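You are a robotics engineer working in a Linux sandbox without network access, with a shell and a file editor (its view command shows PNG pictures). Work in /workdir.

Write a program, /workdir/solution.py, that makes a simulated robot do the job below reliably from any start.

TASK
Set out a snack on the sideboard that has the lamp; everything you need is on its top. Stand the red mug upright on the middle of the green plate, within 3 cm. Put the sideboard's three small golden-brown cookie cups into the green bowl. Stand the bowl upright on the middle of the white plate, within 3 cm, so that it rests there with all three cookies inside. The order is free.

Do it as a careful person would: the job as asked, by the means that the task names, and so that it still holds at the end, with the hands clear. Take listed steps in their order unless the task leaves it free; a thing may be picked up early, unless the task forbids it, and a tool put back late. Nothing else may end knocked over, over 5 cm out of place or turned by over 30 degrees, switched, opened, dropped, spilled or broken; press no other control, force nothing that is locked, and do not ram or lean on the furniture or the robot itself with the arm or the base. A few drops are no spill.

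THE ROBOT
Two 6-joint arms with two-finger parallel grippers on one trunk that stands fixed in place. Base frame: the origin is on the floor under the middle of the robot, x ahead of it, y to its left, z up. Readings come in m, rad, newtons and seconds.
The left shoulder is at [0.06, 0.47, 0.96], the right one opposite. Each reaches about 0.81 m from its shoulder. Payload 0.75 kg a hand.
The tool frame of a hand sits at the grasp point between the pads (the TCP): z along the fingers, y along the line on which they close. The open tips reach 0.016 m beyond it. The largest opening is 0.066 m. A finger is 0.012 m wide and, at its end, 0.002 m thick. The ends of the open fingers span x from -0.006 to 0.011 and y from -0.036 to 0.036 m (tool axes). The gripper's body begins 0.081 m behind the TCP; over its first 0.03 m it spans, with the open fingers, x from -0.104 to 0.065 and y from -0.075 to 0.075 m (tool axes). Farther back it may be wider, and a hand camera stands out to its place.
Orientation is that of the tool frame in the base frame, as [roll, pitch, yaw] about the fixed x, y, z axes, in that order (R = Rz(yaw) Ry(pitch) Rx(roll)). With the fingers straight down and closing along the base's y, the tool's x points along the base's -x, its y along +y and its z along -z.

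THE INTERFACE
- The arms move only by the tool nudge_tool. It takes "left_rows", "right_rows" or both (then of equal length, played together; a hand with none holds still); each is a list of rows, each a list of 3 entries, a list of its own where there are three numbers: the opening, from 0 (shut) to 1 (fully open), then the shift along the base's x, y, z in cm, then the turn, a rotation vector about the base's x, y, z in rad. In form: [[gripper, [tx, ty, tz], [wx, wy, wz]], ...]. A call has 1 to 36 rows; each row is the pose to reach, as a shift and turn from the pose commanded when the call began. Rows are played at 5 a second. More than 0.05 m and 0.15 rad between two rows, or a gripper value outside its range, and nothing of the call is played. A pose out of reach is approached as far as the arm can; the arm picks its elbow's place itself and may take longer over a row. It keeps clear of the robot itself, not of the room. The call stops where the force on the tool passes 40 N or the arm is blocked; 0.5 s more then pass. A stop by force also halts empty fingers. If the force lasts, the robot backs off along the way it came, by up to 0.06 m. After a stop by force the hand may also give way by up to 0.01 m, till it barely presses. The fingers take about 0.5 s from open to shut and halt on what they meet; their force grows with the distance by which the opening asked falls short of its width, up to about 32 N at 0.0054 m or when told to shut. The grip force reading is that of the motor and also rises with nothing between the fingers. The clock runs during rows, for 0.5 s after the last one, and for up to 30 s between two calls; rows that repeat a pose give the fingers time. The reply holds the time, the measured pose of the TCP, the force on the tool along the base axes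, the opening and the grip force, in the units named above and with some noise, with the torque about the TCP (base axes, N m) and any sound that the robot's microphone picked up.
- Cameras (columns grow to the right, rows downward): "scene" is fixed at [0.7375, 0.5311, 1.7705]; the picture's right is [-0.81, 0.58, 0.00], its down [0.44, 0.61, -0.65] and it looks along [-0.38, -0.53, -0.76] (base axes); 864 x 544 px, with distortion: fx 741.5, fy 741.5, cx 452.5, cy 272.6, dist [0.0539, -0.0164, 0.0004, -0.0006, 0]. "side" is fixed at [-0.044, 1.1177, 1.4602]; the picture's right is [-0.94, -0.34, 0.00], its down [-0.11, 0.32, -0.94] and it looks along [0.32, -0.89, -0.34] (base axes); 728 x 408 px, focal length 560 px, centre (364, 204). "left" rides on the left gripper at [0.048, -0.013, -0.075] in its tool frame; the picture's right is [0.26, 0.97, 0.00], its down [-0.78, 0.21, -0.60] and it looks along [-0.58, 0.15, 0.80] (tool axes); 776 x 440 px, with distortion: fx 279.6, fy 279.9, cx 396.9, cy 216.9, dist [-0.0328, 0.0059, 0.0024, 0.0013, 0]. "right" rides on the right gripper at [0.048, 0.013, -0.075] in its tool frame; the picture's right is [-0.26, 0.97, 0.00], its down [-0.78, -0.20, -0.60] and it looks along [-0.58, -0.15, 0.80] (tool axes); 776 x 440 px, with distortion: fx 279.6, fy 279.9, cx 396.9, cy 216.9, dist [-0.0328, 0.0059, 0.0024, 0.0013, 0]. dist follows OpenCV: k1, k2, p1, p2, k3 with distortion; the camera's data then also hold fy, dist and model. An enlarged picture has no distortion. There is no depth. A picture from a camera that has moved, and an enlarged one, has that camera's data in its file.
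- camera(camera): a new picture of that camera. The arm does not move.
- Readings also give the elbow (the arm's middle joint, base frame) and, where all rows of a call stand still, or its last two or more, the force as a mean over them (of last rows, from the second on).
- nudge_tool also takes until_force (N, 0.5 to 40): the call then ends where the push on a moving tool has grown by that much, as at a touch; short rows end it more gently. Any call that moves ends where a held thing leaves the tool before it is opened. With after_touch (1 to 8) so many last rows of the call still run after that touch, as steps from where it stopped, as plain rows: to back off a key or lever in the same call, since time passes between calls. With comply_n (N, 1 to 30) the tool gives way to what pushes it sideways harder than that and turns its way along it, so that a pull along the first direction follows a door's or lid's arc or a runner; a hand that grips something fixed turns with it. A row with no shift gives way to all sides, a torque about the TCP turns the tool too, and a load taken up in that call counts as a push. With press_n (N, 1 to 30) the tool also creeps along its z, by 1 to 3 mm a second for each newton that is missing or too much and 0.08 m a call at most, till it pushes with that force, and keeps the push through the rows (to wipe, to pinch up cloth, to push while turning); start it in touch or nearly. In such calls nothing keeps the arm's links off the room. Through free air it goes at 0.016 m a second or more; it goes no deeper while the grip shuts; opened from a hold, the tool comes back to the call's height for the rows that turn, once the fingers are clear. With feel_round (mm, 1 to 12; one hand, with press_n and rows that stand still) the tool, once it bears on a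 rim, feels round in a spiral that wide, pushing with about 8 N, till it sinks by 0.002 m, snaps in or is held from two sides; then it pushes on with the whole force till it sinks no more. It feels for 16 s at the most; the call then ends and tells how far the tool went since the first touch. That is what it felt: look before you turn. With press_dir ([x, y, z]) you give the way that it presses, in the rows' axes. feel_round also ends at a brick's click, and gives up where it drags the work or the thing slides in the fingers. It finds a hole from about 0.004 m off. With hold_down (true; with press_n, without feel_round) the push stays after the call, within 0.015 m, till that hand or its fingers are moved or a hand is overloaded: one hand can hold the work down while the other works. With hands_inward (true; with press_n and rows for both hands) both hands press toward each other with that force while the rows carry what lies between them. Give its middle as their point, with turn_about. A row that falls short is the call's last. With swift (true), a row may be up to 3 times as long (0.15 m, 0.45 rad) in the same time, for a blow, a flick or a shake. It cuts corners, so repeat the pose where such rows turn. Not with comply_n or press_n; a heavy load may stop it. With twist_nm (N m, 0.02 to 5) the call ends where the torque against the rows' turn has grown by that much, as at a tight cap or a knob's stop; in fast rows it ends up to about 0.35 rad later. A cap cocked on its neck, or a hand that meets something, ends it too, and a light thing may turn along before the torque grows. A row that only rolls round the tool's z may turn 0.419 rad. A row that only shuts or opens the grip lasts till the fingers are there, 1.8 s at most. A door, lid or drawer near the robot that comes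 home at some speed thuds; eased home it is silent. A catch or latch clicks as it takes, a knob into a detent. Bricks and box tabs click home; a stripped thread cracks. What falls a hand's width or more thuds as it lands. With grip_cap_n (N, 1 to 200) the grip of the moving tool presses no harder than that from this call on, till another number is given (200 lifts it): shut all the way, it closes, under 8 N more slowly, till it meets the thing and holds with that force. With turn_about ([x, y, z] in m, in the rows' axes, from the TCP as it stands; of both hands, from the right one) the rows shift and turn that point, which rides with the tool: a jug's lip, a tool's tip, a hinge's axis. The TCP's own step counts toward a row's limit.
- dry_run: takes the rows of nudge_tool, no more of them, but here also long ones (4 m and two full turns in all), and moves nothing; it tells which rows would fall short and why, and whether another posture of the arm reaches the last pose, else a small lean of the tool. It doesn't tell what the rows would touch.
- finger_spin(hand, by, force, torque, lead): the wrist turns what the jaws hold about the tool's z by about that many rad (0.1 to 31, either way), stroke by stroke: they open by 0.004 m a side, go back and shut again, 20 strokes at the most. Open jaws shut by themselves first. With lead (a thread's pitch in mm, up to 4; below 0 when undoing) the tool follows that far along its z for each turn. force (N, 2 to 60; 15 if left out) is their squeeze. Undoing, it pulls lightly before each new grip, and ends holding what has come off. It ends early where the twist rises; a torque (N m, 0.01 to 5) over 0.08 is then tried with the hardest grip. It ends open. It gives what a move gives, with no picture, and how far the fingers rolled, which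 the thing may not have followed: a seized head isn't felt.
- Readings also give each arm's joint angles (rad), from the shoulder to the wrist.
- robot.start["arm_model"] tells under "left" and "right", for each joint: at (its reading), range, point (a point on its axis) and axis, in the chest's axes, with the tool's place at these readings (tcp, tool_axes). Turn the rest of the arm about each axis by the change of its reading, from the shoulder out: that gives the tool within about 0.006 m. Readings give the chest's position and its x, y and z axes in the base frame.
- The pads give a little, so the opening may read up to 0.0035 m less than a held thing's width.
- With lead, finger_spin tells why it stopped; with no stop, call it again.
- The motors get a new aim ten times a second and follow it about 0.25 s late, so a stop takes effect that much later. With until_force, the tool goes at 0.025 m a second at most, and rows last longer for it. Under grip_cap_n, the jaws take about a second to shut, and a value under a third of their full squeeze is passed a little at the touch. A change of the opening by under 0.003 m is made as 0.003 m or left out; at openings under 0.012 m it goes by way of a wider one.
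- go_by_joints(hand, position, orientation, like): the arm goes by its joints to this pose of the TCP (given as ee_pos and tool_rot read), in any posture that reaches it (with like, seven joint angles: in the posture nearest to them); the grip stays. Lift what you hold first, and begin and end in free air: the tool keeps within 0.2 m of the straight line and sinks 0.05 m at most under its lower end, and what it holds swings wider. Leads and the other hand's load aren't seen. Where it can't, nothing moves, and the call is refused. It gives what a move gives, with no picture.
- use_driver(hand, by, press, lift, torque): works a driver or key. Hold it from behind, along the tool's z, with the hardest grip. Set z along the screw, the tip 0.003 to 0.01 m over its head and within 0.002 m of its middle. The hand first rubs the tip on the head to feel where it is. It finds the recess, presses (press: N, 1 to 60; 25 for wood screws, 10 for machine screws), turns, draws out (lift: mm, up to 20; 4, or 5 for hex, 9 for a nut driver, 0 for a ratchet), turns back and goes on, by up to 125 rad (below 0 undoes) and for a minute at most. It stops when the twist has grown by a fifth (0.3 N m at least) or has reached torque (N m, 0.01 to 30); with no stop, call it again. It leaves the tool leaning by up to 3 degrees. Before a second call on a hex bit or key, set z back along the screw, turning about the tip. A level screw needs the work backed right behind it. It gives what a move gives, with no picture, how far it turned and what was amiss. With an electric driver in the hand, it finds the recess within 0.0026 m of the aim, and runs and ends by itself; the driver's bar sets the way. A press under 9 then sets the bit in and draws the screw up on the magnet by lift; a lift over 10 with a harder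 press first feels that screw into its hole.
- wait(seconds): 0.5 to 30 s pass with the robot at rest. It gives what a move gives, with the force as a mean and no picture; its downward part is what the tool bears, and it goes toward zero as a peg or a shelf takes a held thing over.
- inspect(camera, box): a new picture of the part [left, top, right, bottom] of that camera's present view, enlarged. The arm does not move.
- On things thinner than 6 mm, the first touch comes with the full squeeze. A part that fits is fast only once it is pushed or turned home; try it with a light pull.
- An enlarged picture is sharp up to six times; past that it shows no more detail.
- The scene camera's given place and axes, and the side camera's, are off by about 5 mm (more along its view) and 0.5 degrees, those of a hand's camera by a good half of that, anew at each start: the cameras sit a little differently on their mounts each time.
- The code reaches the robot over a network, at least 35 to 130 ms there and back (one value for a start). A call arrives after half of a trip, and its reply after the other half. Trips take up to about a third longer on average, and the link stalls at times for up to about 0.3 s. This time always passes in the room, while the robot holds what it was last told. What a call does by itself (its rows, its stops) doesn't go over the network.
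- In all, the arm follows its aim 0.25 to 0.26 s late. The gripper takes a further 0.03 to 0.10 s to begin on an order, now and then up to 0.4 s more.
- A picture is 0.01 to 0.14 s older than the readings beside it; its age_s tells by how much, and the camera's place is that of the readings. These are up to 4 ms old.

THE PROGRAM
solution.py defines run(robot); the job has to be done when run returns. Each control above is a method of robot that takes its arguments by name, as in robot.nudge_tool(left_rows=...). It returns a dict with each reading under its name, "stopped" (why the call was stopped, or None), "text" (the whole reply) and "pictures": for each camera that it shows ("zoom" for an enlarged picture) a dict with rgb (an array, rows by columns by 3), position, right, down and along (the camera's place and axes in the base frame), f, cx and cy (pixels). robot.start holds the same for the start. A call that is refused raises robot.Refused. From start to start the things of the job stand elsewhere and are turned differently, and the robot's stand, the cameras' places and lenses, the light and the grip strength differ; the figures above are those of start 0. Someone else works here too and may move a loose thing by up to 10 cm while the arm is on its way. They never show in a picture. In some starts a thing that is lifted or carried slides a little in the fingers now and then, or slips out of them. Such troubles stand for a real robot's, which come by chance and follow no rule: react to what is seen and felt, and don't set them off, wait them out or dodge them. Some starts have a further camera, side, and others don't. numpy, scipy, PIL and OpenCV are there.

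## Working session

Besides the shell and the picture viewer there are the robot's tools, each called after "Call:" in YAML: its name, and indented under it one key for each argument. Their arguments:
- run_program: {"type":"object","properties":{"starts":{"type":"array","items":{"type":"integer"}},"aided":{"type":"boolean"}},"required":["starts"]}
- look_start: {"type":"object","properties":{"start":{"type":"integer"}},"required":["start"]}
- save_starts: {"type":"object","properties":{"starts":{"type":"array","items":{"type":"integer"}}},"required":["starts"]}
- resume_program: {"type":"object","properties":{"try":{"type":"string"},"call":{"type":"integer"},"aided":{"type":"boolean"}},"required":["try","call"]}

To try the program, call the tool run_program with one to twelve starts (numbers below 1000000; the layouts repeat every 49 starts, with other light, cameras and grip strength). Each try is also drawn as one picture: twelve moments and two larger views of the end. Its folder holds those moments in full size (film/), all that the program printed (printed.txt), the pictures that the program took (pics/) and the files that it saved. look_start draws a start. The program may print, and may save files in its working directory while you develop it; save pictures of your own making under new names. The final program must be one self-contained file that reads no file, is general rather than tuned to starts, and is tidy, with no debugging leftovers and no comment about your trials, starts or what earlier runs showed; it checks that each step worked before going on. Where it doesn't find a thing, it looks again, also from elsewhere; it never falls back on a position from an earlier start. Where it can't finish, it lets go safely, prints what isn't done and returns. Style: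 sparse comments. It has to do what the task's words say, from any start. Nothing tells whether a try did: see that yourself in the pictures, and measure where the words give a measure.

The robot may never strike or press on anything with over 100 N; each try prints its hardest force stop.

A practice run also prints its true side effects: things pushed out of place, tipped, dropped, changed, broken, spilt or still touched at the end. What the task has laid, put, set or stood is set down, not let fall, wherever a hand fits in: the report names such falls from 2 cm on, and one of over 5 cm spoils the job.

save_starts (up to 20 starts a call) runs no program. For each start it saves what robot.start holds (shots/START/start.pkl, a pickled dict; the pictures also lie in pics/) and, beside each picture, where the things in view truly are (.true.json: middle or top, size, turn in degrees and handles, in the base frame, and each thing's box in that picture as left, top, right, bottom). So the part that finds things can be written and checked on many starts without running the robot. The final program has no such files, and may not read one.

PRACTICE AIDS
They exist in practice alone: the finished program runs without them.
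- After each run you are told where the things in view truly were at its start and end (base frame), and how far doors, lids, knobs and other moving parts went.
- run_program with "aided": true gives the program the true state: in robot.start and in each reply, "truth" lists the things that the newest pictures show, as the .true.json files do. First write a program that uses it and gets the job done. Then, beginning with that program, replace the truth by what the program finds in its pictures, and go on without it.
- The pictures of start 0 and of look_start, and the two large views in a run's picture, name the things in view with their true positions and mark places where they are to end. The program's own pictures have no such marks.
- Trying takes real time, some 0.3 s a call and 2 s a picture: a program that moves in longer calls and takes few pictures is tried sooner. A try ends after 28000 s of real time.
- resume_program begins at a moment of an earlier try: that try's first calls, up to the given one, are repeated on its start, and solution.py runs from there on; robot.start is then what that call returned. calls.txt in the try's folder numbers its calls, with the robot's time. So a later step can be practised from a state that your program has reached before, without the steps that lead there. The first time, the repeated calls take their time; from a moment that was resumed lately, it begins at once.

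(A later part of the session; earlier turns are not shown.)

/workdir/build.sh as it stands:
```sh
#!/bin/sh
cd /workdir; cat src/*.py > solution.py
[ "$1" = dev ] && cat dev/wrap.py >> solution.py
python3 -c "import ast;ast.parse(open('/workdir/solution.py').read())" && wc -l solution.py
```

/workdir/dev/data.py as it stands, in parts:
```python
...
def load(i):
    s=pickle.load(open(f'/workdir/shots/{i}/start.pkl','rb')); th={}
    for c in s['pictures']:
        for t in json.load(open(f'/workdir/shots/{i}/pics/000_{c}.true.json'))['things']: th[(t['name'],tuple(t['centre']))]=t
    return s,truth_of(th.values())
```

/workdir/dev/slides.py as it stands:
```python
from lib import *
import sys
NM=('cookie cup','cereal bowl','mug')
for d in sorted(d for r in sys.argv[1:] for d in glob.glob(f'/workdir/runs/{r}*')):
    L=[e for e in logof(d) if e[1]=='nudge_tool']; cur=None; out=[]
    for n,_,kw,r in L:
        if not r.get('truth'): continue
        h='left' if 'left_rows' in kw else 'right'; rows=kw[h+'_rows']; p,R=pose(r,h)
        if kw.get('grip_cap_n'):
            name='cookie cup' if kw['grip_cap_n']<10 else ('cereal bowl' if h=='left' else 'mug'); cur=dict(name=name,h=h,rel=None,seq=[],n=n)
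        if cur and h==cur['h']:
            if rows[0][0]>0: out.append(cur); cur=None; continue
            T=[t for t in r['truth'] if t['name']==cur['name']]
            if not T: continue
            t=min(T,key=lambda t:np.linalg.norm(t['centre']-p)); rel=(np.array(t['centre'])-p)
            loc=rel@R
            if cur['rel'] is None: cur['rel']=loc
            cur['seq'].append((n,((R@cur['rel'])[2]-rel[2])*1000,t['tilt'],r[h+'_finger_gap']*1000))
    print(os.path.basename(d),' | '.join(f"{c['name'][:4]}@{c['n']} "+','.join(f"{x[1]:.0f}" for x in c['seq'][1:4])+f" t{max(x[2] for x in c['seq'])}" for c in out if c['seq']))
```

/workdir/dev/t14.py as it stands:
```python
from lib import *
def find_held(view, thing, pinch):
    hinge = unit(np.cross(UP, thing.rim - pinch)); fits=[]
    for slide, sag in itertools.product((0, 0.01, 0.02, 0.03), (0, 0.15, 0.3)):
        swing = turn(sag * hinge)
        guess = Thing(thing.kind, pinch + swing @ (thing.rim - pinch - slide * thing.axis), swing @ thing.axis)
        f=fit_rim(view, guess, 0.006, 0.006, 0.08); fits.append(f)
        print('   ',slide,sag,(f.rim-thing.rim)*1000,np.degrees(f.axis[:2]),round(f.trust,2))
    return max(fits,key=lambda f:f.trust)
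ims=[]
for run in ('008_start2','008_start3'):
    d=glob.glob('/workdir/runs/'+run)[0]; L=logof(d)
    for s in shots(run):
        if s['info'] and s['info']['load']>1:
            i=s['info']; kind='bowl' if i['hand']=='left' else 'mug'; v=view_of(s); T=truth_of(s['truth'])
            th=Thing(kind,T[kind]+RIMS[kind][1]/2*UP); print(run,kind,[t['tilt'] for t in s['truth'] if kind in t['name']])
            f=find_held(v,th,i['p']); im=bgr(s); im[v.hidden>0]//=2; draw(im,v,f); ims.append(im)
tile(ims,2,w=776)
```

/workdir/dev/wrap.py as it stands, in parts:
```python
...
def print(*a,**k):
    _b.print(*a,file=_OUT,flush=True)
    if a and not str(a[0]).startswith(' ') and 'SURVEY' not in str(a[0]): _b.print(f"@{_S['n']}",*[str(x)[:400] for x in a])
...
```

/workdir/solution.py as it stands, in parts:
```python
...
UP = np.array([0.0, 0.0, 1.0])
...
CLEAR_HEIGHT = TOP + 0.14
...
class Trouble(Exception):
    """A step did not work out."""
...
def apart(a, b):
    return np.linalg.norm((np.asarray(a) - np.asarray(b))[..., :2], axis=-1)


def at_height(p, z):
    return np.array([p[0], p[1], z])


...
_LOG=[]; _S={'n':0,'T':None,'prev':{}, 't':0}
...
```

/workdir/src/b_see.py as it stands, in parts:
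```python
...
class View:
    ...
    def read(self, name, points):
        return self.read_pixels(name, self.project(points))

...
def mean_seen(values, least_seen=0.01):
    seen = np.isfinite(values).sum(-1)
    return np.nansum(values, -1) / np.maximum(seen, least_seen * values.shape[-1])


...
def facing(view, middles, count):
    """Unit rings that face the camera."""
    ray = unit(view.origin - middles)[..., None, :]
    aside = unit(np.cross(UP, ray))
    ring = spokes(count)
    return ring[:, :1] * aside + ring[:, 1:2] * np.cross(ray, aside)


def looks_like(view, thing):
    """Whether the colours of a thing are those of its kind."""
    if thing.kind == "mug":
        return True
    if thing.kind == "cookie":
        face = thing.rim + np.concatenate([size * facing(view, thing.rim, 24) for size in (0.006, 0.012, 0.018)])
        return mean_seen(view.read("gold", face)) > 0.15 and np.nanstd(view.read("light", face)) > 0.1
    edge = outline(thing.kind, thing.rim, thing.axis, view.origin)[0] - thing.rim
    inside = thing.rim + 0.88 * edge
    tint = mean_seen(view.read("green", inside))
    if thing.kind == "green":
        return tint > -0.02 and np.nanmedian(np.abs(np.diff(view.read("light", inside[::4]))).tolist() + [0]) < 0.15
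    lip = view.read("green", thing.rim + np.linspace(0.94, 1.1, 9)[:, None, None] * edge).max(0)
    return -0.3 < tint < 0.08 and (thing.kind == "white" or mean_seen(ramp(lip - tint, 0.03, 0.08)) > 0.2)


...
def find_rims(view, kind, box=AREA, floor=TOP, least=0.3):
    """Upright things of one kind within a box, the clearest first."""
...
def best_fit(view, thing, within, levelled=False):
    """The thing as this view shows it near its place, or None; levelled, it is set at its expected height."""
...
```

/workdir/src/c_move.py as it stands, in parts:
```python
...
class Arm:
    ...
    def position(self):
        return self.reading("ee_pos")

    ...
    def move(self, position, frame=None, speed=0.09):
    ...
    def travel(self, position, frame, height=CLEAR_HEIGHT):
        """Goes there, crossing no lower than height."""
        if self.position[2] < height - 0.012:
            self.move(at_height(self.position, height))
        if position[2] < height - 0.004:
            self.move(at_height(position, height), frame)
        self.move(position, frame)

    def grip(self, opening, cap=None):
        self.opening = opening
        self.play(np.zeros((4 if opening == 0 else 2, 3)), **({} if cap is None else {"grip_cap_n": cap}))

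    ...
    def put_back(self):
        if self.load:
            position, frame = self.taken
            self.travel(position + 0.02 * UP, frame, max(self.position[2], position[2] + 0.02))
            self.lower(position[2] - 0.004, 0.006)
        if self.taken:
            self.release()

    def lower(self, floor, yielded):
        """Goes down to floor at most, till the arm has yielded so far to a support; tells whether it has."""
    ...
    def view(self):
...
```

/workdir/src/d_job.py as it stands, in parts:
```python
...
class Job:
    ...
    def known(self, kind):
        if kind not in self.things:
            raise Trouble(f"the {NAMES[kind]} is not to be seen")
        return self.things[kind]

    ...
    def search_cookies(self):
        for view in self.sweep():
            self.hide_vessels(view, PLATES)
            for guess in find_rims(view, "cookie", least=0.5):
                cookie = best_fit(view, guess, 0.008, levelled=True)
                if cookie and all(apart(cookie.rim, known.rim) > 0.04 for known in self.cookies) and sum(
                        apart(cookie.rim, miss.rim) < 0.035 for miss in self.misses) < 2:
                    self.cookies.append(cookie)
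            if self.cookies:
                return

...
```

View /workdir/runs/010_start15/film.png

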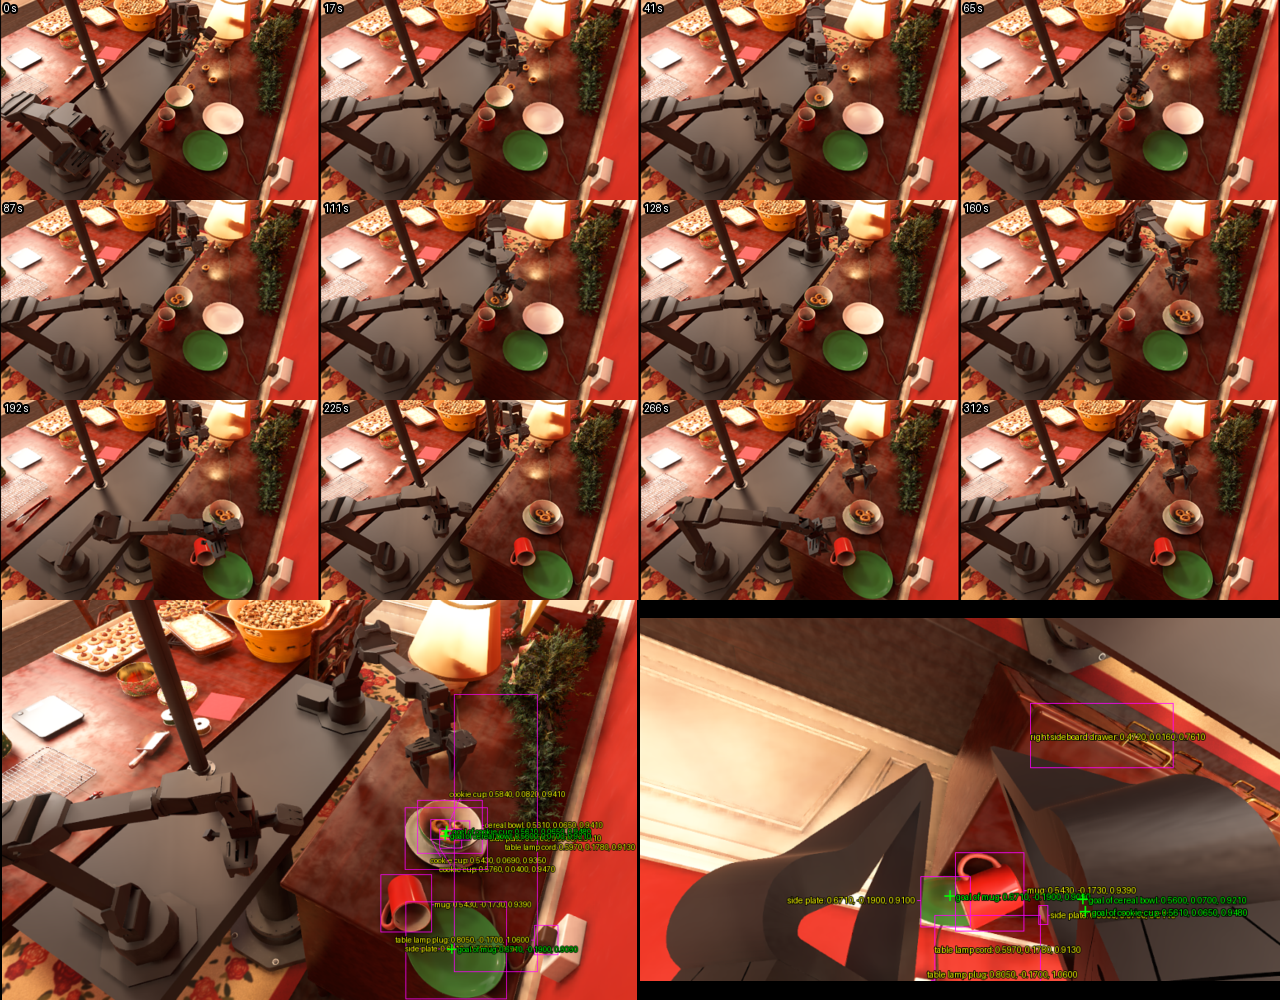

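```bash
cd /workdir && grep -n "" runs/010_start15/log.txt | awk -F: '{print}' | sed -n '/ 118 /,/ 134 /p' | cut -c1-200; cd dev; python3 slides.py 010 009
```

```text
37:   30 42s l mv[278 118 1060] e[-0 -1 3] F[10 -15 5] g66.0
38:  31 look bowl[312 59 968] tr0.99 tl0 e[-7 5 -0]/0 mt1.00
39:  31 content 130 filled 1
40:   32 47s l mv[408 290 1040] e[-2 1 -1] F[-10 4 -3] g66.0
41:   33 48s l mv[408 290 1016] e[-0 1 -4] F[2 -0 6] g66.0
42:  34 look cookie[417 288 925] tr1.00 tl0 e[-3 -0 0]/0 mt1.00
43:   35 50s l mv[417 288 968] e[-0 3 -4] F[2 -0 7] g66.0
44:  36 look cookie[418 289 925] tr1.00 tl0 e[-2 1 0]/0 mt1.00
45:   37 52s l mv[421 288 933] e[-0 1 0] F[2 1 6] g66.0
46:  38 grip (0, 4) g43.9 f5.8 at[419 288 930]
47:      ~39 cookie cup [423 284 1019] tilt 1 d98
48:   39 56s l mv[419 288 1025] e[3 -3 4] F[2 1 -9] g43.9
49:      ~40 cookie cup [291 92 1013] tilt 0 d92
50:   40 60s l mv[291 93 1025] e[0 3 -3] F[-9 14 -7] g43.9
51:  41 look bowl[315 59 968] tr1.00 tl0 e[-4 5 -0]/0 mt1.00
52:  place ang -0.80 swing -0.75 crowd 0.02
53:      ~42 cookie cup [303 20 1009] tilt 1 d73
54:   42 63s l mv[305 24 1018] e[-2 0 0] F[-11 20 -9] g43.9
55:      ~43 cookie cup [305 23 975] tilt 2 d34
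56:   43 65s l mv[305 24 984] e[0 3 0] F[1 -2 7] g43.9
57:      ~44 cookie cup [305 20 958] tilt 1 d17
58:   44 66s l mv[305 24 968] e[-0 -0 -1] F[2 -2 7] g43.9
59:  49 lower [953 4] False at[304 22 948]
60:      ~50 cookie cup [307 24 939] tilt 20 d8
61:  50 grip (0.88,) g57.8 f0.1 at[305 23 948]
62:   51 74s l mv[306 27 1003] e[-0 -0 -6] F[1 -1 -9] g57.8
63:   52 75s l mv[306 27 1040] e[1 -1 -1] F[-13 21 -10] g66.0
64:   53 78s l mv[278 118 1060] e[-1 1 3] F[8 -16 5] g66.0
65:  54 look bowl[311 55 968] tr1.00 tl0 e[-7 4 -0]/0 mt1.00
66:  54 content 298 filled 2
67:   55 82s l mv[267 313 1090] e[-1 -1 4] F[9 -9 5] g66.0
68:  57 fit bowl[312 56 968] -> bowl[314 55 968] tr1.00 tl0 e[-4 4 -0]/0
69:  58 fit mug[332 -95 994] -> mug[328 -93 994] tr0.86 tl0 e[-4 4 0]/0
70:  59 fit green[548 -132 919] -> green[547 -130 919] tr1.00 tl1 e[-3 5 0]/0
71:  60 fit white[556 76 920] -> white[556 77 920] tr1.00 tl2 e[-4 7 0]/1
72:60 SURVEY bias[-4 2] bowl[314 55 968] tr1.00 tl0 e[-4 4 -0]/0 | mug[328 -93 994] tr0.86 tl0 e[-4 4 0]/0 | green[547 -130 919] tr1.00 tl1 e[-3 5 0]/0 | white[556 77 920] tr1.00 tl2 e[-4 7 0]/1
73:   61 87s l mv[300 200 1110] e[0 2 0] F[-8 11 -10] g66.0
74:  62 fit cookie[336 376 924] -> cookie[333 376 924] tr1.00 tl0 e[-6 -0 0]/0
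75:  62 fit cookie[708 -216 924] -> None
76:62 SURVEY cookies cookie[333 376 924] tr1.00 tl0 e[-6 -0 0]/0
77:   63 92s l mv[328 378 1040] e[-4 1 3] F[13 -5 6] g66.0
78:   64 93s l mv[328 378 1016] e[2 -1 -1] F[1 -0 6] g66.0
79:  65 look cookie[335 374 923] tr1.00 tl0 e[-4 -2 -1]/0 mt1.00
80:   66 95s l mv[335 374 966] e[0 -2 -4] F[1 1 6] g66.0
81:  67 look cookie[337 375 923] tr1.00 tl0 e[-2 -1 -1]/0 mt1.00
82:   68 96s l mv[340 374 931] e[1 1 -1] F[1 -1 7] g66.0
83:  69 grip (0, 4) g43.9 f5.8 at[340 376 928]
84:      ~70 cookie cup [338 376 1020] tilt 2 d100
85:   70 101s l mv[340 376 1025] e[-1 -0 3] F[1 -1 -9] g43.9
86:      ~71 cookie cup [293 87 1016] tilt 2 d93
87:   71 105s l mv[293 90 1025] e[1 -0 -2] F[-8 15 -6] g43.9
88:  72 look bowl[314 56 968] tr1.00 tl0 e[-4 5 -0]/0 mt1.00
89:  place ang 0.80 swing 1.00 crowd 0.16
90:      ~73 cookie cup [350 45 1009] tilt 4 d71
91:   73 110s l mv[351 50 1018] e[0 0 -2] F[-14 19 -9] g43.9
92:      ~74 cookie cup [350 47 977] tilt 3 d32
93:   74 111s l mv[351 50 982] e[0 2 2] F[10 -15 6] g43.9
94:      ~75 cookie cup [348 45 958] tilt 4 d19
95:   75 112s l mv[351 50 966] e[-2 0 -1] F[14 -19 4] g43.9
96:  80 lower [951 4] False at[349 50 948]
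97:  81 grip (0.88,) g57.5 f0.0 at[349 50 948]
98:   82 120s l mv[344 50 1003] e[-0 -1 6] F[0 0 -9] g57.5
99:   83 121s l mv[344 49 1040] e[-1 -0 -2] F[-11 19 -9] g65.6
100:   84 124s l mv[277 115 1060] e[0 0 4] F[10 -16 6] g65.6
101:  85 look bowl[310 56 968] tr1.00 tl0 e[-7 5 -0]/0 mt1.00
102:  85 content 394 filled 3
103:   86 128s l mv[267 313 1090] e[-2 1 3] F[9 -8 5] g65.6
104:  88 fit bowl[312 56 968] -> bowl[313 56 968] tr0.99 tl1 e[-4 5 -0]/0
105:  89 fit mug[328 -93 994] -> mug[328 -93 994] tr0.86 tl0 e[-4 4 0]/0
106:  90 fit green[548 -132 919] -> green[547 -130 919] tr1.00 tl1 e[-3 5 0]/0
107:  91 fit white[556 76 920] -> white[556 77 920] tr1.00 tl2 e[-4 7 0]/1
108:91 SURVEY bias[-4 2] bowl[313 56 968] tr0.99 tl1 e[-4 5 -0]/0 | mug[328 -93 994] tr0.86 tl0 e[-4 4 0]/0 | green[547 -130 919] tr1.00 tl1 e[-3 5 0]/0 | white[556 77 920] tr1.00 tl2 e[-4 7 0]/1
109:   92 134s l mv[342 155 1040] e[-1 4 -2] F[-10 10 -4] g28.6
110:   93 136s l mv[342 155 1030] e[-1 -2 -4] F[3 -1 6] g28.6
111:  94 look bowl[310 57 971] tr0.95 tl0 e[-7 6 3]/0 mt1.00
112:   95 138s l mv[334 138 993] e[0 -1 -2] F[2 -1 6] g28.6
113:  96 look bowl[311 57 970] tr1.00 tl0 e[-6 6 2]/0 mt1.00
114:   97 141s l mv[331 122 954] e[-1 -1 -1] F[3 -0 6] g28.6
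115:      ~98 cookie cup [307 68 930] tilt 4 d6
116:      ~98 cereal bowl [311 51 936] tilt 4 d6
117:      ~98 cookie cup [294 27 943] tilt 16 d12
118:      ~98 cookie cup [336 36 938] tilt 32 d15
119:  98 grip (0, 200) g8.8 f33.4 at[330 121 952]
120:      ~99 cookie cup [309 68 969] tilt 5 d39
121:      ~99 cereal bowl [312 50 975] tilt 4 d39
122:      ~99 cookie cup [295 26 982] tilt 16 d39
123:      ~99 cookie cup [337 35 977] tilt 32 d39
124:   99 144s l mv[330 121 991] e[1 -1 0] F[1 -1 -14] g8.8
125:      ~100 cookie cup [543 76 969] tilt 5 d210
126:      ~100 cereal bowl [560 72 976] tilt 5 d249
127:      ~100 cookie cup [574 47 983] tilt 18 d237
128:      ~100 cookie cup [584 89 978] tilt 33 d253
129:   100 148s l mv[505 120 991] e[0 1 -5] F[-17 14 -9] g8.8
130:  101 fit bowl[556 77 1005] -> bowl[553 83 1005] tr0.95 tl5 e[-7 10 -5]/5
131:  101 fit white[556 77 920] -> white[556 77 920] tr1.00 tl2 e[-4 7 0]/1
132:  held bowl[553 82 1006] tr0.95 tl5 e[-7 9 -4]/5 foot[558 83 938]
133:      ~102 cookie cup [538 70 957] tilt 5 d14
134:      ~102 cereal bowl [555 67 964] tilt 5 d14
135:      ~102 cookie cup [570 42 971] tilt 17 d14
136:      ~102 cookie cup [579 83 965] tilt 32 d14
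137:   102 149s l mv[503 114 978] e[-2 1 -3] F[1 -0 3] g8.8
138:      ~103 cookie cup [539 70 944] tilt 5 d13
139:      ~103 cereal bowl [556 67 952] tilt 5 d12
140:      ~103 cookie cup [571 42 959] tilt 17 d12
141:      ~103 cookie cup [580 84 953] tilt 33 d12
142:   103 150s l mv[503 114 966] e[-1 1 -4] F[4 -4 2] g8.8
143:  109 lower [948 8] True at[505 113 951]
144:  110 grip (0.42,) g27.9 f0.1 at[505 113 951]
145:   111 159s l mv[490 125 1003] e[1 1 -12] F[3 -1 -8] g27.9
146:   112 160s l mv[490 126 1040] e[-1 -0 -1] F[1 0 -9] g66.0
147:   113 166s l mv[501 120 1060] e[-1 0 -1] F[-17 14 -9] g66.0
148:  114 look bowl[557 66 974] tr0.99 tl0 e[-4 1 -1]/1 mt1.00
149:  114 content 373 filled 3
150:  handle [0 0 0]
151:   115 171s l mv[267 313 1090] e[0 -1 6] F[9 -8 5] g66.0
152:  117 fit bowl[557 66 974] -> bowl[557 72 974] tr0.99 tl1 e[-4 7 -1]/1
153:  118 fit mug[328 -93 994] -> mug[328 -93 994] tr0.86 tl0 e[-4 4 0]/0
154:  119 fit green[548 -128 919] -> green[547 -130 919] tr1.00 tl1 e[-3 5 0]/0
155:  120 fit white[556 76 920] -> white[556 76 920] tr1.00 tl1 e[-4 6 0]/1
156:120 SURVEY bias[-4 2] bowl[557 72 974] tr0.99 tl1 e[-4 7 -1]/1 | mug[328 -93 994] tr0.86 tl0 e[-4 4 0]/0 | green[547 -130 919] tr1.00 tl1 e[-3 5 0]/0 | white[556 76 920] tr1.00 tl1 e[-4 6 0]/1
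157:   121 178s r mv[280 -96 1059] e[-2 1 -5] F[-7 -12 -5] g28.9
158:  122 look mug[327 -94 995] tr0.88 tl0 e[-5 3 1]/0 mt0.88 handle[-13 -99] v0.34
159:   123 180s r mv[289 -83 1021] e[3 -1 -3] F[-0 3 6] g28.9
160:  124 look mug[329 -96 995] tr0.87 tl0 e[-3 1 1]/0 mt0.88 handle[-13 -99] v0.56
161:   125 183s r mv[300 -72 982] e[1 0 -2] F[-0 3 6] g28.9
162:  126 grip (0, 200) g6.5 f33.1 at[301 -72 980]
163:      ~127 mug [327 -94 953] tilt 18 d21
164:   127 186s r mv[301 -72 1018] e[-1 3 10] F[-0 -0 -12] g6.1
165:      ~128 mug [535 -131 952] tilt 16 d211
166:      ~128 side plate [653 -178 910] tilt 0 d112
167:   128 189s r mv[529 -98 1018] e[-2 5 8] F[-19 -11 -5] g5.1
168:  129 fit mug[545 -125 1042] -> None
169:  129 fit green[547 -130 919] -> green[649 -173 919] tr0.99 tl1 e[-4 5 0]/0
170:  held mug[545 -124 1040] tr1.00 tl3 e[5 -12 41]/16 foot[548 -121 946]
171:      ~130 mug [543 -173 939] tilt 67 d45
172:      ~130 side plate [671 -190 910] tilt 0 d22
173:!!STOP stopped in row 7 (right hand): the held thing left the tool; the commanded pose is now the measured one
174:trouble: the right hand lost what it held
175:  131 grip (0.42,) g27.9 f0.1 at[630 -146 1018]
176:   132 195s r mv[604 -162 1063] e[3 -2 2] F[24 14 6] g27.9
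177:   133 200s r mv[267 -313 1090] e[-5 -1 10] F[10 6 6] g27.9
178:  135 fit bowl[557 72 974] -> bowl[556 72 974] tr0.99 tl1 e[-5 7 -1]/1
179:  136 fit mug[329 -96 994] -> None
180:  137 fit mug[530 -130 1000] -> None
181:  138 fit green[668 -184 919] -> None
182:  139 fit green[547 -130 919] -> None
183:  140 fit green[556 76 919] -> None
184:  141 fit green[688 -200 919] -> green[668 -185 919] tr0.86 tl1 e[-3 5 0]/0
185:  142 fit white[556 76 920] -> white[556 76 920] tr1.00 tl1 e[-4 6 0]/1
186:   143 207s l mv[300 200 1110] e[2 -1 -6] F[-9 11 -11] g66.0
187:  144 fit mug[329 -96 994] -> None
188:  144 fit mug[570 -220 994] -> mug[577 -233 994] tr0.55 tl1 e[24 -76 8]/67
189:144 SURVEY bias[-4 2] bowl[556 72 974] tr0.99 tl1 e[-5 7 -1]/1 | green[668 -185 919] tr0.86 tl1 e[-3 5 0]/0 | white[556 76 920] tr1.00 tl1 e[-4 6 0]/1 | mug[577 -233 994] tr0.55 tl1 e[24 -76 8]/67
190:   145 212s l mv[502 116 1060] e[0 0 -6] F[-19 15 -7] g66.0
191:  146 look bowl[557 66 974] tr1.00 tl0 e[-4 1 -1]/1 mt1.00
192:  146 content 377 filled 3
193:   147 216s r mv[509 -223 1043] e[-1 -1 -5] F[-13 -8 -4] g27.9
194:  148 fit mug[577 -233 994] -> None
195:trouble: the mug is not where it was
196:   149 221s l mv[267 313 1090] e[0 1 14] F[9 -8 6] g66.0
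197:   150 225s r mv[267 -313 1090] e[-1 -0 3] F[10 7 6] g27.9
198:  152 fit bowl[557 66 974] -> bowl[557 72 974] tr0.99 tl1 e[-4 7 -1]/1
199:  153 fit mug[577 -233 994] -> None
200:  154 fit mug[535 -130 994] -> None
201:  155 fit mug[755 -75 994] -> None
202:  156 fit green[668 -184 919] -> green[669 -185 919] tr0.86 tl1 e[-2 5 0]/0
203:  157 fit white[556 76 920] -> white[556 76 920] tr1.00 tl1 e[-4 6 0]/1
204:   158 232s l mv[300 200 1110] e[-1 -1 -2] F[-10 11 -10] g66.0
205:  159 fit mug[577 -233 994] -> mug[575 -232 994] tr0.55 tl1 e[23 -75 8]/67
206:159 SURVEY bias[-4 2] bowl[557 72 974] tr0.99 tl1 e[-4 7 -1]/1 | green[669 -185 919] tr0.86 tl1 e[-2 5 0]/0 | white[556 76 920] tr1.00 tl1 e[-4 6 0]/1 | mug[575 -232 994] tr0.55 tl1 e[23 -75 8]/67
207:   160 237s l mv[502 115 1060] e[-0 -1 -4] F[-14 10 -4] g66.0
208:  161 look bowl[557 66 974] tr0.99 tl0 e[-4 1 -1]/1 mt1.00
209:  161 content 385 filled 3
210:   162 241s r mv[508 -222 1043] e[1 -2 -5] F[-14 -7 -4] g27.9
211:  163 fit mug[575 -232 994] -> None
212:trouble: the mug is not where it was
213:   164 246s l mv[267 313 1090] e[-0 2 10] F[9 -8 5] g66.0
214:   165 250s r mv[267 -313 1090] e[-0 -2 5] F[10 7 5] g27.9
215:  167 fit bowl[557 66 974] -> bowl[557 71 974] tr0.99 tl1 e[-4 6 -1]/1
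216:  168 fit mug[575 -232 994] -> None
217:  169 fit mug[535 -130 994] -> None
218:  170 fit mug[755 -75 994] -> None
219:  171 fit green[668 -184 919] -> green[669 -186 919] tr0.86 tl1 e[-2 4 0]/0
220:  172 fit white[556 72 920] -> white[556 76 920] tr1.00 tl1 e[-4 6 0]/1
221:   173 257s l mv[300 200 1110] e[3 0 -2] F[-10 11 -10] g66.0
222:  174 fit mug[570 -220 994] -> mug[574 -229 994] tr0.57 tl0 e[21 -73 8]/67
223:174 SURVEY bias[-4 2] bowl[557 71 974] tr0.99 tl1 e[-4 6 -1]/1 | green[669 -186 919] tr0.86 tl1 e[-2 4 0]/0 | white[556 76 920] tr1.00 tl1 e[-4 6 0]/1 | mug[574 -229 994] tr0.57 tl0 e[21 -73 8]/67
224:   175 262s l mv[502 115 1060] e[-4 -0 -3] F[-18 13 -7] g66.0
225:  176 look bowl[557 66 973] tr1.00 tl0 e[-4 1 -2]/1 mt1.00
226:  176 content 376 filled 3
227:   177 266s r mv[506 -220 1043] e[-3 -1 -7] F[-13 -7 -4] g27.9
228:  178 fit mug[574 -229 994] -> None
229:trouble: the mug is not where it was
230:   179 272s l mv[267 313 1090] e[1 -0 9] F[10 -8 6] g66.0
231:   180 275s r mv[267 -313 1090] e[1 0 4] F[10 6 6] g27.9
232:  182 fit bowl[557 66 974] -> bowl[557 71 974] tr0.99 tl1 e[-4 6 -1]/1
233:  183 fit mug[574 -229 994] -> None
234:  184 fit mug[535 -130 994] -> None
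235:  185 fit green[668 -188 919] -> green[669 -186 919] tr0.86 tl1 e[-2 4 0]/0
236:  186 fit white[556 72 920] -> white[556 75 920] tr1.00 tl1 e[-4 5 0]/1
237:   187 282s l mv[300 200 1110] e[1 -1 -1] F[-9 12 -10] g66.0
238:  188 fit mug[574 -229 994] -> mug[573 -226 994] tr0.64 tl1 e[20 -69 8]/67
239:188 SURVEY bias[-4 1] bowl[557 71 974] tr0.99 tl1 e[-4 6 -1]/1 | green[669 -186 919] tr0.86 tl1 e[-2 4 0]/0 | white[556 75 920] tr1.00 tl1 e[-4 5 0]/1 | mug[573 -226 994] tr0.64 tl1 e[20 -69 8]/67
240:   189 286s l mv[502 115 1060] e[-0 2 -6] F[-19 14 -8] g66.0
241:  190 look bowl[557 66 974] tr1.00 tl0 e[-4 1 -1]/1 mt1.00
242:  190 content 383 filled 3
243:   191 291s r mv[505 -217 1043] e[-1 -0 -4] F[-11 -6 -2] g27.9
244:  192 fit mug[573 -226 994] -> None
245:trouble: the mug is not where it was
246:   193 296s l mv[267 313 1090] e[1 -0 10] F[9 -8 6] g66.0
247:   194 300s r mv[267 -313 1090] e[2 -2 5] F[9 6 4] g27.9
248:  196 fit bowl[557 66 974] -> bowl[557 68 974] tr0.99 tl1 e[-4 3 -1]/1
249:  197 fit mug[573 -226 994] -> None
250:  198 fit mug[535 -135 994] -> None
251:  199 fit mug[755 -80 994] -> None
252:  200 fit green[668 -188 919] -> green[669 -188 919] tr0.86 tl1 e[-2 2 0]/0
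253:  201 fit white[556 72 920] -> white[556 73 920] tr1.00 tl2 e[-4 3 0]/1
254:   202 307s l mv[300 200 1110] e[-0 2 1] F[-8 12 -11] g66.0
255:  203 fit mug[573 -226 994] -> mug[571 -224 994] tr0.59 tl1 e[18 -68 8]/67
256:203 SURVEY bias[-4 -1] bowl[557 68 974] tr0.99 tl1 e[-4 3 -1]/1 | green[669 -188 919] tr0.86 tl1 e[-2 2 0]/0 | white[556 73 920] tr1.00 tl2 e[-4 3 0]/1 | mug[571 -224 994] tr0.59 tl1 e[18 -68 8]/6
257:   204 312s l mv[503 112 1060] e[-1 2 -4] F[-18 14 -8] g66.0
258:  205 look bowl[557 66 974] tr1.00 tl0 e[-4 1 -1]/1 mt1.00
259:  205 content 388 filled 3
260:not done: mug
261:END 205 calls 312s real 578
009_start4 cook@16 -1,-0,-1 t1 | cook@39 -1,0,-1 t19 | cook@62 -0,0,-1 t19 | cere@90 -1,-6,-6 t12 | cere@128 0,-0,0 t10 | cere@158 -0,-1,-0 t9 | mug@185 -1,-0,1 t2
009_start5 cook@16 0,0,0 t2 | cook@54 -0,-1,-2 t10 | cook@77 2,1,1 t14 | cere@120 0,-1,-1 t8 | mug@149 -0,2,2 t8
009_start6 cook@16 0,0,-0 t3 | cook@39 0,-1,-0 t13 | cook@62 1,1,2 t16 | cere@90 -0,1,1 t3 | mug@116 7,7,8 t11
009_start7 cook@16 1,1,1 t3 | cook@41 -1,0,-0 t10 | cook@66 1,2,4 t11 | cere@109 -0,-6,-6 t5 | mug@137 3,4,5 t6
009_start8 cook@16 -0,0,0 t1 | cook@38 -0,-0,-2 t3 | cook@68 0,-0,1 t4 | cere@97 -1,0,1 t7 | mug@124 -0,1,-0 t3
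009_start9 cook@16 -1,-1,-0 t1 | cook@38 -0,-0,-1 t8 | cook@62 0,0,-0 t7 | cere@91 -0,-5,-6 t4 | mug@119 0,0,-1 t3
010_start10 cook@16 0,0,0 t3 | cook@38 0,-0,-0 t6 | cook@60 1,3,3 t4 | cere@89 3,-3,-4 t4 | mug@117 2,2,2 t8
010_start11 cook@16 1,0,0 t2 | cook@55 -0,-0,-1 t9 | cook@77 0,1,1 t9 | cere@105 -0,1,2 t2 | mug@131 2,4,3 t5
010_start12 cook@16 -1,-1,-0 t2 | cook@39 -0,0,-0 t7 | cook@61 0,-1,-2 t10 | cere@89 -1,1,1 t4 | mug@116 2,2,2 t3
010_start13 cook@30 0,0,-0 t1 | cook@52 -1,-1,-1 t8 | cook@89 1,0,-1 t11 | cere@136 -0,1,1 t5 | mug@163 3,2,3 t10 | mug@186 1,1,1 t7
010_start14 cook@16 0,-0,-0 t1 | cook@38 -2,-2,-3 t6 | cook@74 -0,-1,-0 t3 | cere@103 1,-7,-8 t4 | mug@132 0,1,-0 t4
010_start15 cook@16 -1,-0,-1 t1 | cook@38 0,-1,-0 t4 | cook@69 -1,-1,-1 t4 | cere@98 -0,-6,-6 t7 | mug@126 44,43,46 t67
010_start16 cook@16 -0,1,1 t1 | cook@55 -0,1,-1 t14 | cook@78 1,2,1 t15 | cere@104 1,-4,-4 t11 | mug@132 4,4,5 t5
010_start17 cook@16 0,-0,-0 t1 | cook@39 1,-0,2 t11 | cook@62 1,0,1 t10 | cere@91 31,9,8 t26 | mug@117 0,3,2 t8
010_start18 cook@16 -1,-0,-1 t1 | cook@38 -0,-1,-2 t7 | cook@60 -0,-1,-0 t5 | cere@88 -0,-6,-6 t6 | mug@117 5,6,6 t12 | mug@139 3,4,3 t8
010_start19 cook@16 -0,-1,-1 t1 | cook@38 0,-1,-1 t6 | cook@60 0,-2,-0 t4 | cere@88 0,-1,-2 t2 | mug@116 -0,0,0 t1
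010_start20 cook@16 -1,-2,-2 t4 | cook@38 -1,-2,-3 t20 | cook@60 -1,-2,-7 t20 | cere@89 -0,-2,-2 t11 | mug@117 1,-0,0 t3
010_start21 cook@16 -1,-0,-0 t1 | cook@38 -1,-0,-0 t6 | cook@60 -0,-1,-1 t7 | cere@89 -0,-2,-2 t6 | mug@116 -0,-0,-0 t4
```

```bash
cd /workdir/dev && python3 t14.py > /dev/null; echo ok
```

```text
ok
```

View /workdir/dev/t.png

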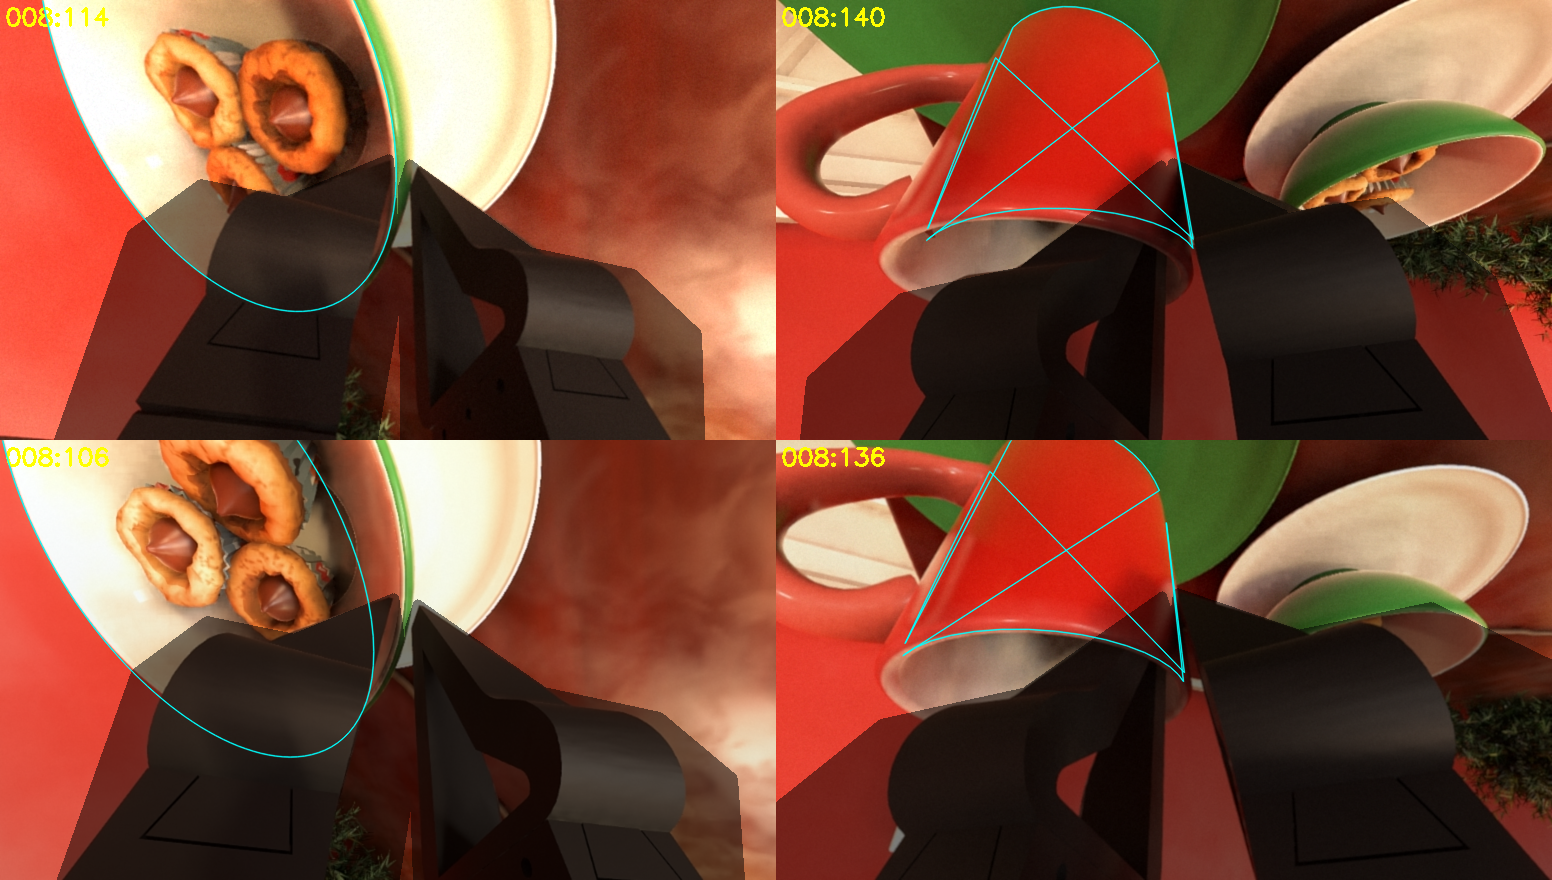

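```bash
cd /workdir/dev && cat > t15.py <<'E'
import pickle,numpy as np
R=pickle.load(open('ck.pkl','rb'))
for t in (True,False):
    X=[r for r in R if r['true']==t and (t or r['ok']) and r['trust']>0.75]; print(t,len(X))
    for k in ('score','trust','gold','std','green','ball','seen','ogreen','ogold'): print('  ',k,np.round(np.nanpercentile([r[k] for r in X],[0,2,10,50,90,98,100]),2).tolist())
def ok(r): return r['ok'] and r['ogreen']<-0.25 and r['ball']>0.5 and r['score']>0.5 and r['trust']>0.75 and r['ogold']<0.4
print('true rejected',[(r['run'],r['n'],{k:round(float(r[k]),2) for k in ('score','trust','gold','std','ball','ogreen','ogold','seen')}) for r in R if r['true'] and not ok(r)][:12])
for r in R:
    if not r['true'] and ok(r): print(r['run'],r['n'],np.round(r['p'],2),{k:round(float(r[k]),2) for k in ('score','trust','gold','std','green','ball','ogreen','ogold','seen')})
E
python3 t15.py
```

```text
True 235
   score [0.44, 0.6, 0.85, 0.98, 1.0, 1.0, 1.0]
   trust [0.83, 0.87, 0.94, 1.0, 1.0, 1.0, 1.0]
   gold [0.4, 0.43, 0.55, 0.63, 0.73, 0.81, 0.95]
   std [0.18, 0.31, 0.37, 0.44, 0.5, 0.55, 0.59]
   green [-0.39, -0.37, -0.3, -0.25, -0.19, -0.13, -0.07]
   ball [0.46, 0.67, 0.92, 1.0, 1.0, 1.0, 1.0]
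   seen [0.25, 0.33, 0.54, 1.0, 1.0, 1.0, 1.0]
   ogreen [-0.59, -0.57, -0.52, -0.48, -0.44, -0.39, -0.35]
   ogold [0.0, 0.0, 0.0, 0.02, 0.11, 0.26, 0.37]
False 22
   score [0.38, 0.38, 0.4, 0.49, 0.56, 0.64, 0.67]
   trust [0.77, 0.77, 0.77, 0.82, 0.88, 0.92, 0.93]
   gold [0.17, 0.21, 0.42, 0.78, 0.95, 0.96, 0.97]
   std [0.18, 0.19, 0.2, 0.3, 0.44, 0.61, 0.66]
   green [-0.35, -0.34, -0.3, -0.07, 0.02, 0.03, 0.03]
   ball [-0.28, -0.09, 0.22, 0.48, 0.67, 0.86, 0.92]
   seen [0.25, 0.27, 0.3, 0.56, 0.98, 1.0, 1.0]
   ogreen [-0.4, -0.39, -0.37, -0.23, -0.09, -0.04, -0.01]
   ogold [0.16, 0.18, 0.21, 0.54, 0.81, 0.89, 0.94]
true rejected [('009_start5', 34, {'score': 0.44, 'trust': 0.9, 'gold': 0.8, 'std': 0.34, 'ball': 0.46, 'ogreen': -0.53, 'ogold': 0.0, 'seen': 0.25}), ('010_start19', 12, {'score': 0.46, 'trust': 0.95, 'gold': 0.78, 'std': 0.19, 'ball': 0.67, 'ogreen': -0.42, 'ogold': 0.14, 'seen': 0.33})]
010_start14 14 [0.42 0.44 0.92] {'score': 0.52, 'trust': 0.82, 'gold': 0.68, 'std': 0.42, 'green': -0.3, 'ball': 0.77, 'ogreen': -0.32, 'ogold': 0.21, 'seen': 0.62}
010_start17 60 [0.26 0.17 0.92] {'score': 0.5, 'trust': 0.77, 'gold': 0.66, 'std': 0.66, 'green': -0.3, 'ball': 0.55, 'ogreen': -0.36, 'ogold': 0.33, 'seen': 0.46}
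```

```bash
cd /workdir && python3 - <<'E'
import re
p='src/b_see.py'; s=open(p).read()
s=s.replace('''        face = thing.rim + np.concatenate([size * facing(view, thing.rim, 24) for size in (0.006, 0.012, 0.018)])
        return mean_seen(view.read("gold", face)) > 0.15 and np.nanstd(view.read("light", face)) > 0.1
''','''        out = facing(view, thing.rim, 24)
        face, around = thing.rim + np.vstack([0.006 * out, 0.012 * out, 0.018 * out]), thing.rim + 0.031 * out
        return (mean_seen(view.read("gold", face)) > 0.25 and np.nanstd(view.read("light", face)) > 0.12
                and mean_seen(view.read("green", around)) < -0.22 and mean_seen(view.read("gold", around)) < 0.5)
''')
open(p,'w').write(s)
p='src/d_job.py'; s=open(p).read()
s=s.replace('''            for guess in find_rims(view, "cookie", least=0.5):
                cookie = best_fit(view, guess, 0.008, levelled=True)
                if cookie and all(apart(cookie.rim, known.rim) > 0.04 for known in self.cookies) and sum(
                        apart(cookie.rim, miss.rim) < 0.035 for miss in self.misses) < 2:
                    self.cookies.append(cookie)
''','''            for guess in find_rims(view, "cookie", least=0.6):
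                cookie = best_fit(view, guess, 0.008, levelled=True)
                if cookie and all(apart(cookie.rim, known.rim) > 0.04 for known in self.cookies) and sum(
                        apart(cookie.rim, miss.rim) < 0.035 for miss in self.misses) < 2:
                    self.cookies.append(cookie)
            del self.cookies[3 - self.filled:]
''')
open(p,'w').write(s)
E
cat > dev/exp_slide.py <<'E'


# ===== experiment: pictures of held things, with induced slides
import random as _rnd
_take=Arm.take; _N={'bowl':0,'mug':0}
def _take2(self,thing,cap,widths,weight):
    o=_take(self,thing,cap,widths,weight)
    if weight>1:
        _LOG.append((_S['n'],'took',{},dict(kind=thing.kind,rim=thing.rim.copy())))
        self.view(); _N[thing.kind]+=1
        if _N[thing.kind]<=2:
            s=_rnd.uniform(*((0.005,0.016),(0.016,0.027))[_N[thing.kind]-1]); z=self.position[2]
            self.load=0; self.grip(self.gap/0.066+0.12); self.move(self.position+s*UP,speed=0.04); self.grip(0,200); self.load=weight
            print('induced',thing.kind,round(1000*(self.position[2]-z)))
            self.move(at_height(self.position,z+0.04)); self.view()
            raise Trouble('induced')
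    return o
Arm.take=_take2
_sh=Job.sight_held
def _sh2(self,arm,*a): arm.view(); return _sh(self,arm,*a)
Job.sight_held=_sh2
_tr=Arm.travel
def _tr2(self,position,frame,height=CLEAR_HEIGHT):
    if self.load>1 and self.position[2]<height-0.012 and apart(position,self.position)>0.03:
        self.move(at_height(self.position,height)); self.view()
    _tr(self,position,frame,height)
Arm.travel=_tr2
E
python3 - <<'E'
p='/workdir/src/c_move.py'; s=open(p).read()
s=s.replace('''            position, frame = self.taken
            self.travel(position + 0.02 * UP, frame, max(self.position[2], position[2] + 0.02))
            self.lower(position[2] - 0.004, 0.006)
''','''            position, frame = self.taken
            if apart(position, self.position) > 0.015:
                self.move(at_height(position, self.position[2]), frame)
            self.lower(position[2] - 0.004, 0.006)
''')
open(p,'w').write(s)
E
./build.sh dev; cat dev/exp_slide.py >> solution.py
```

```text
1067 solution.py
```

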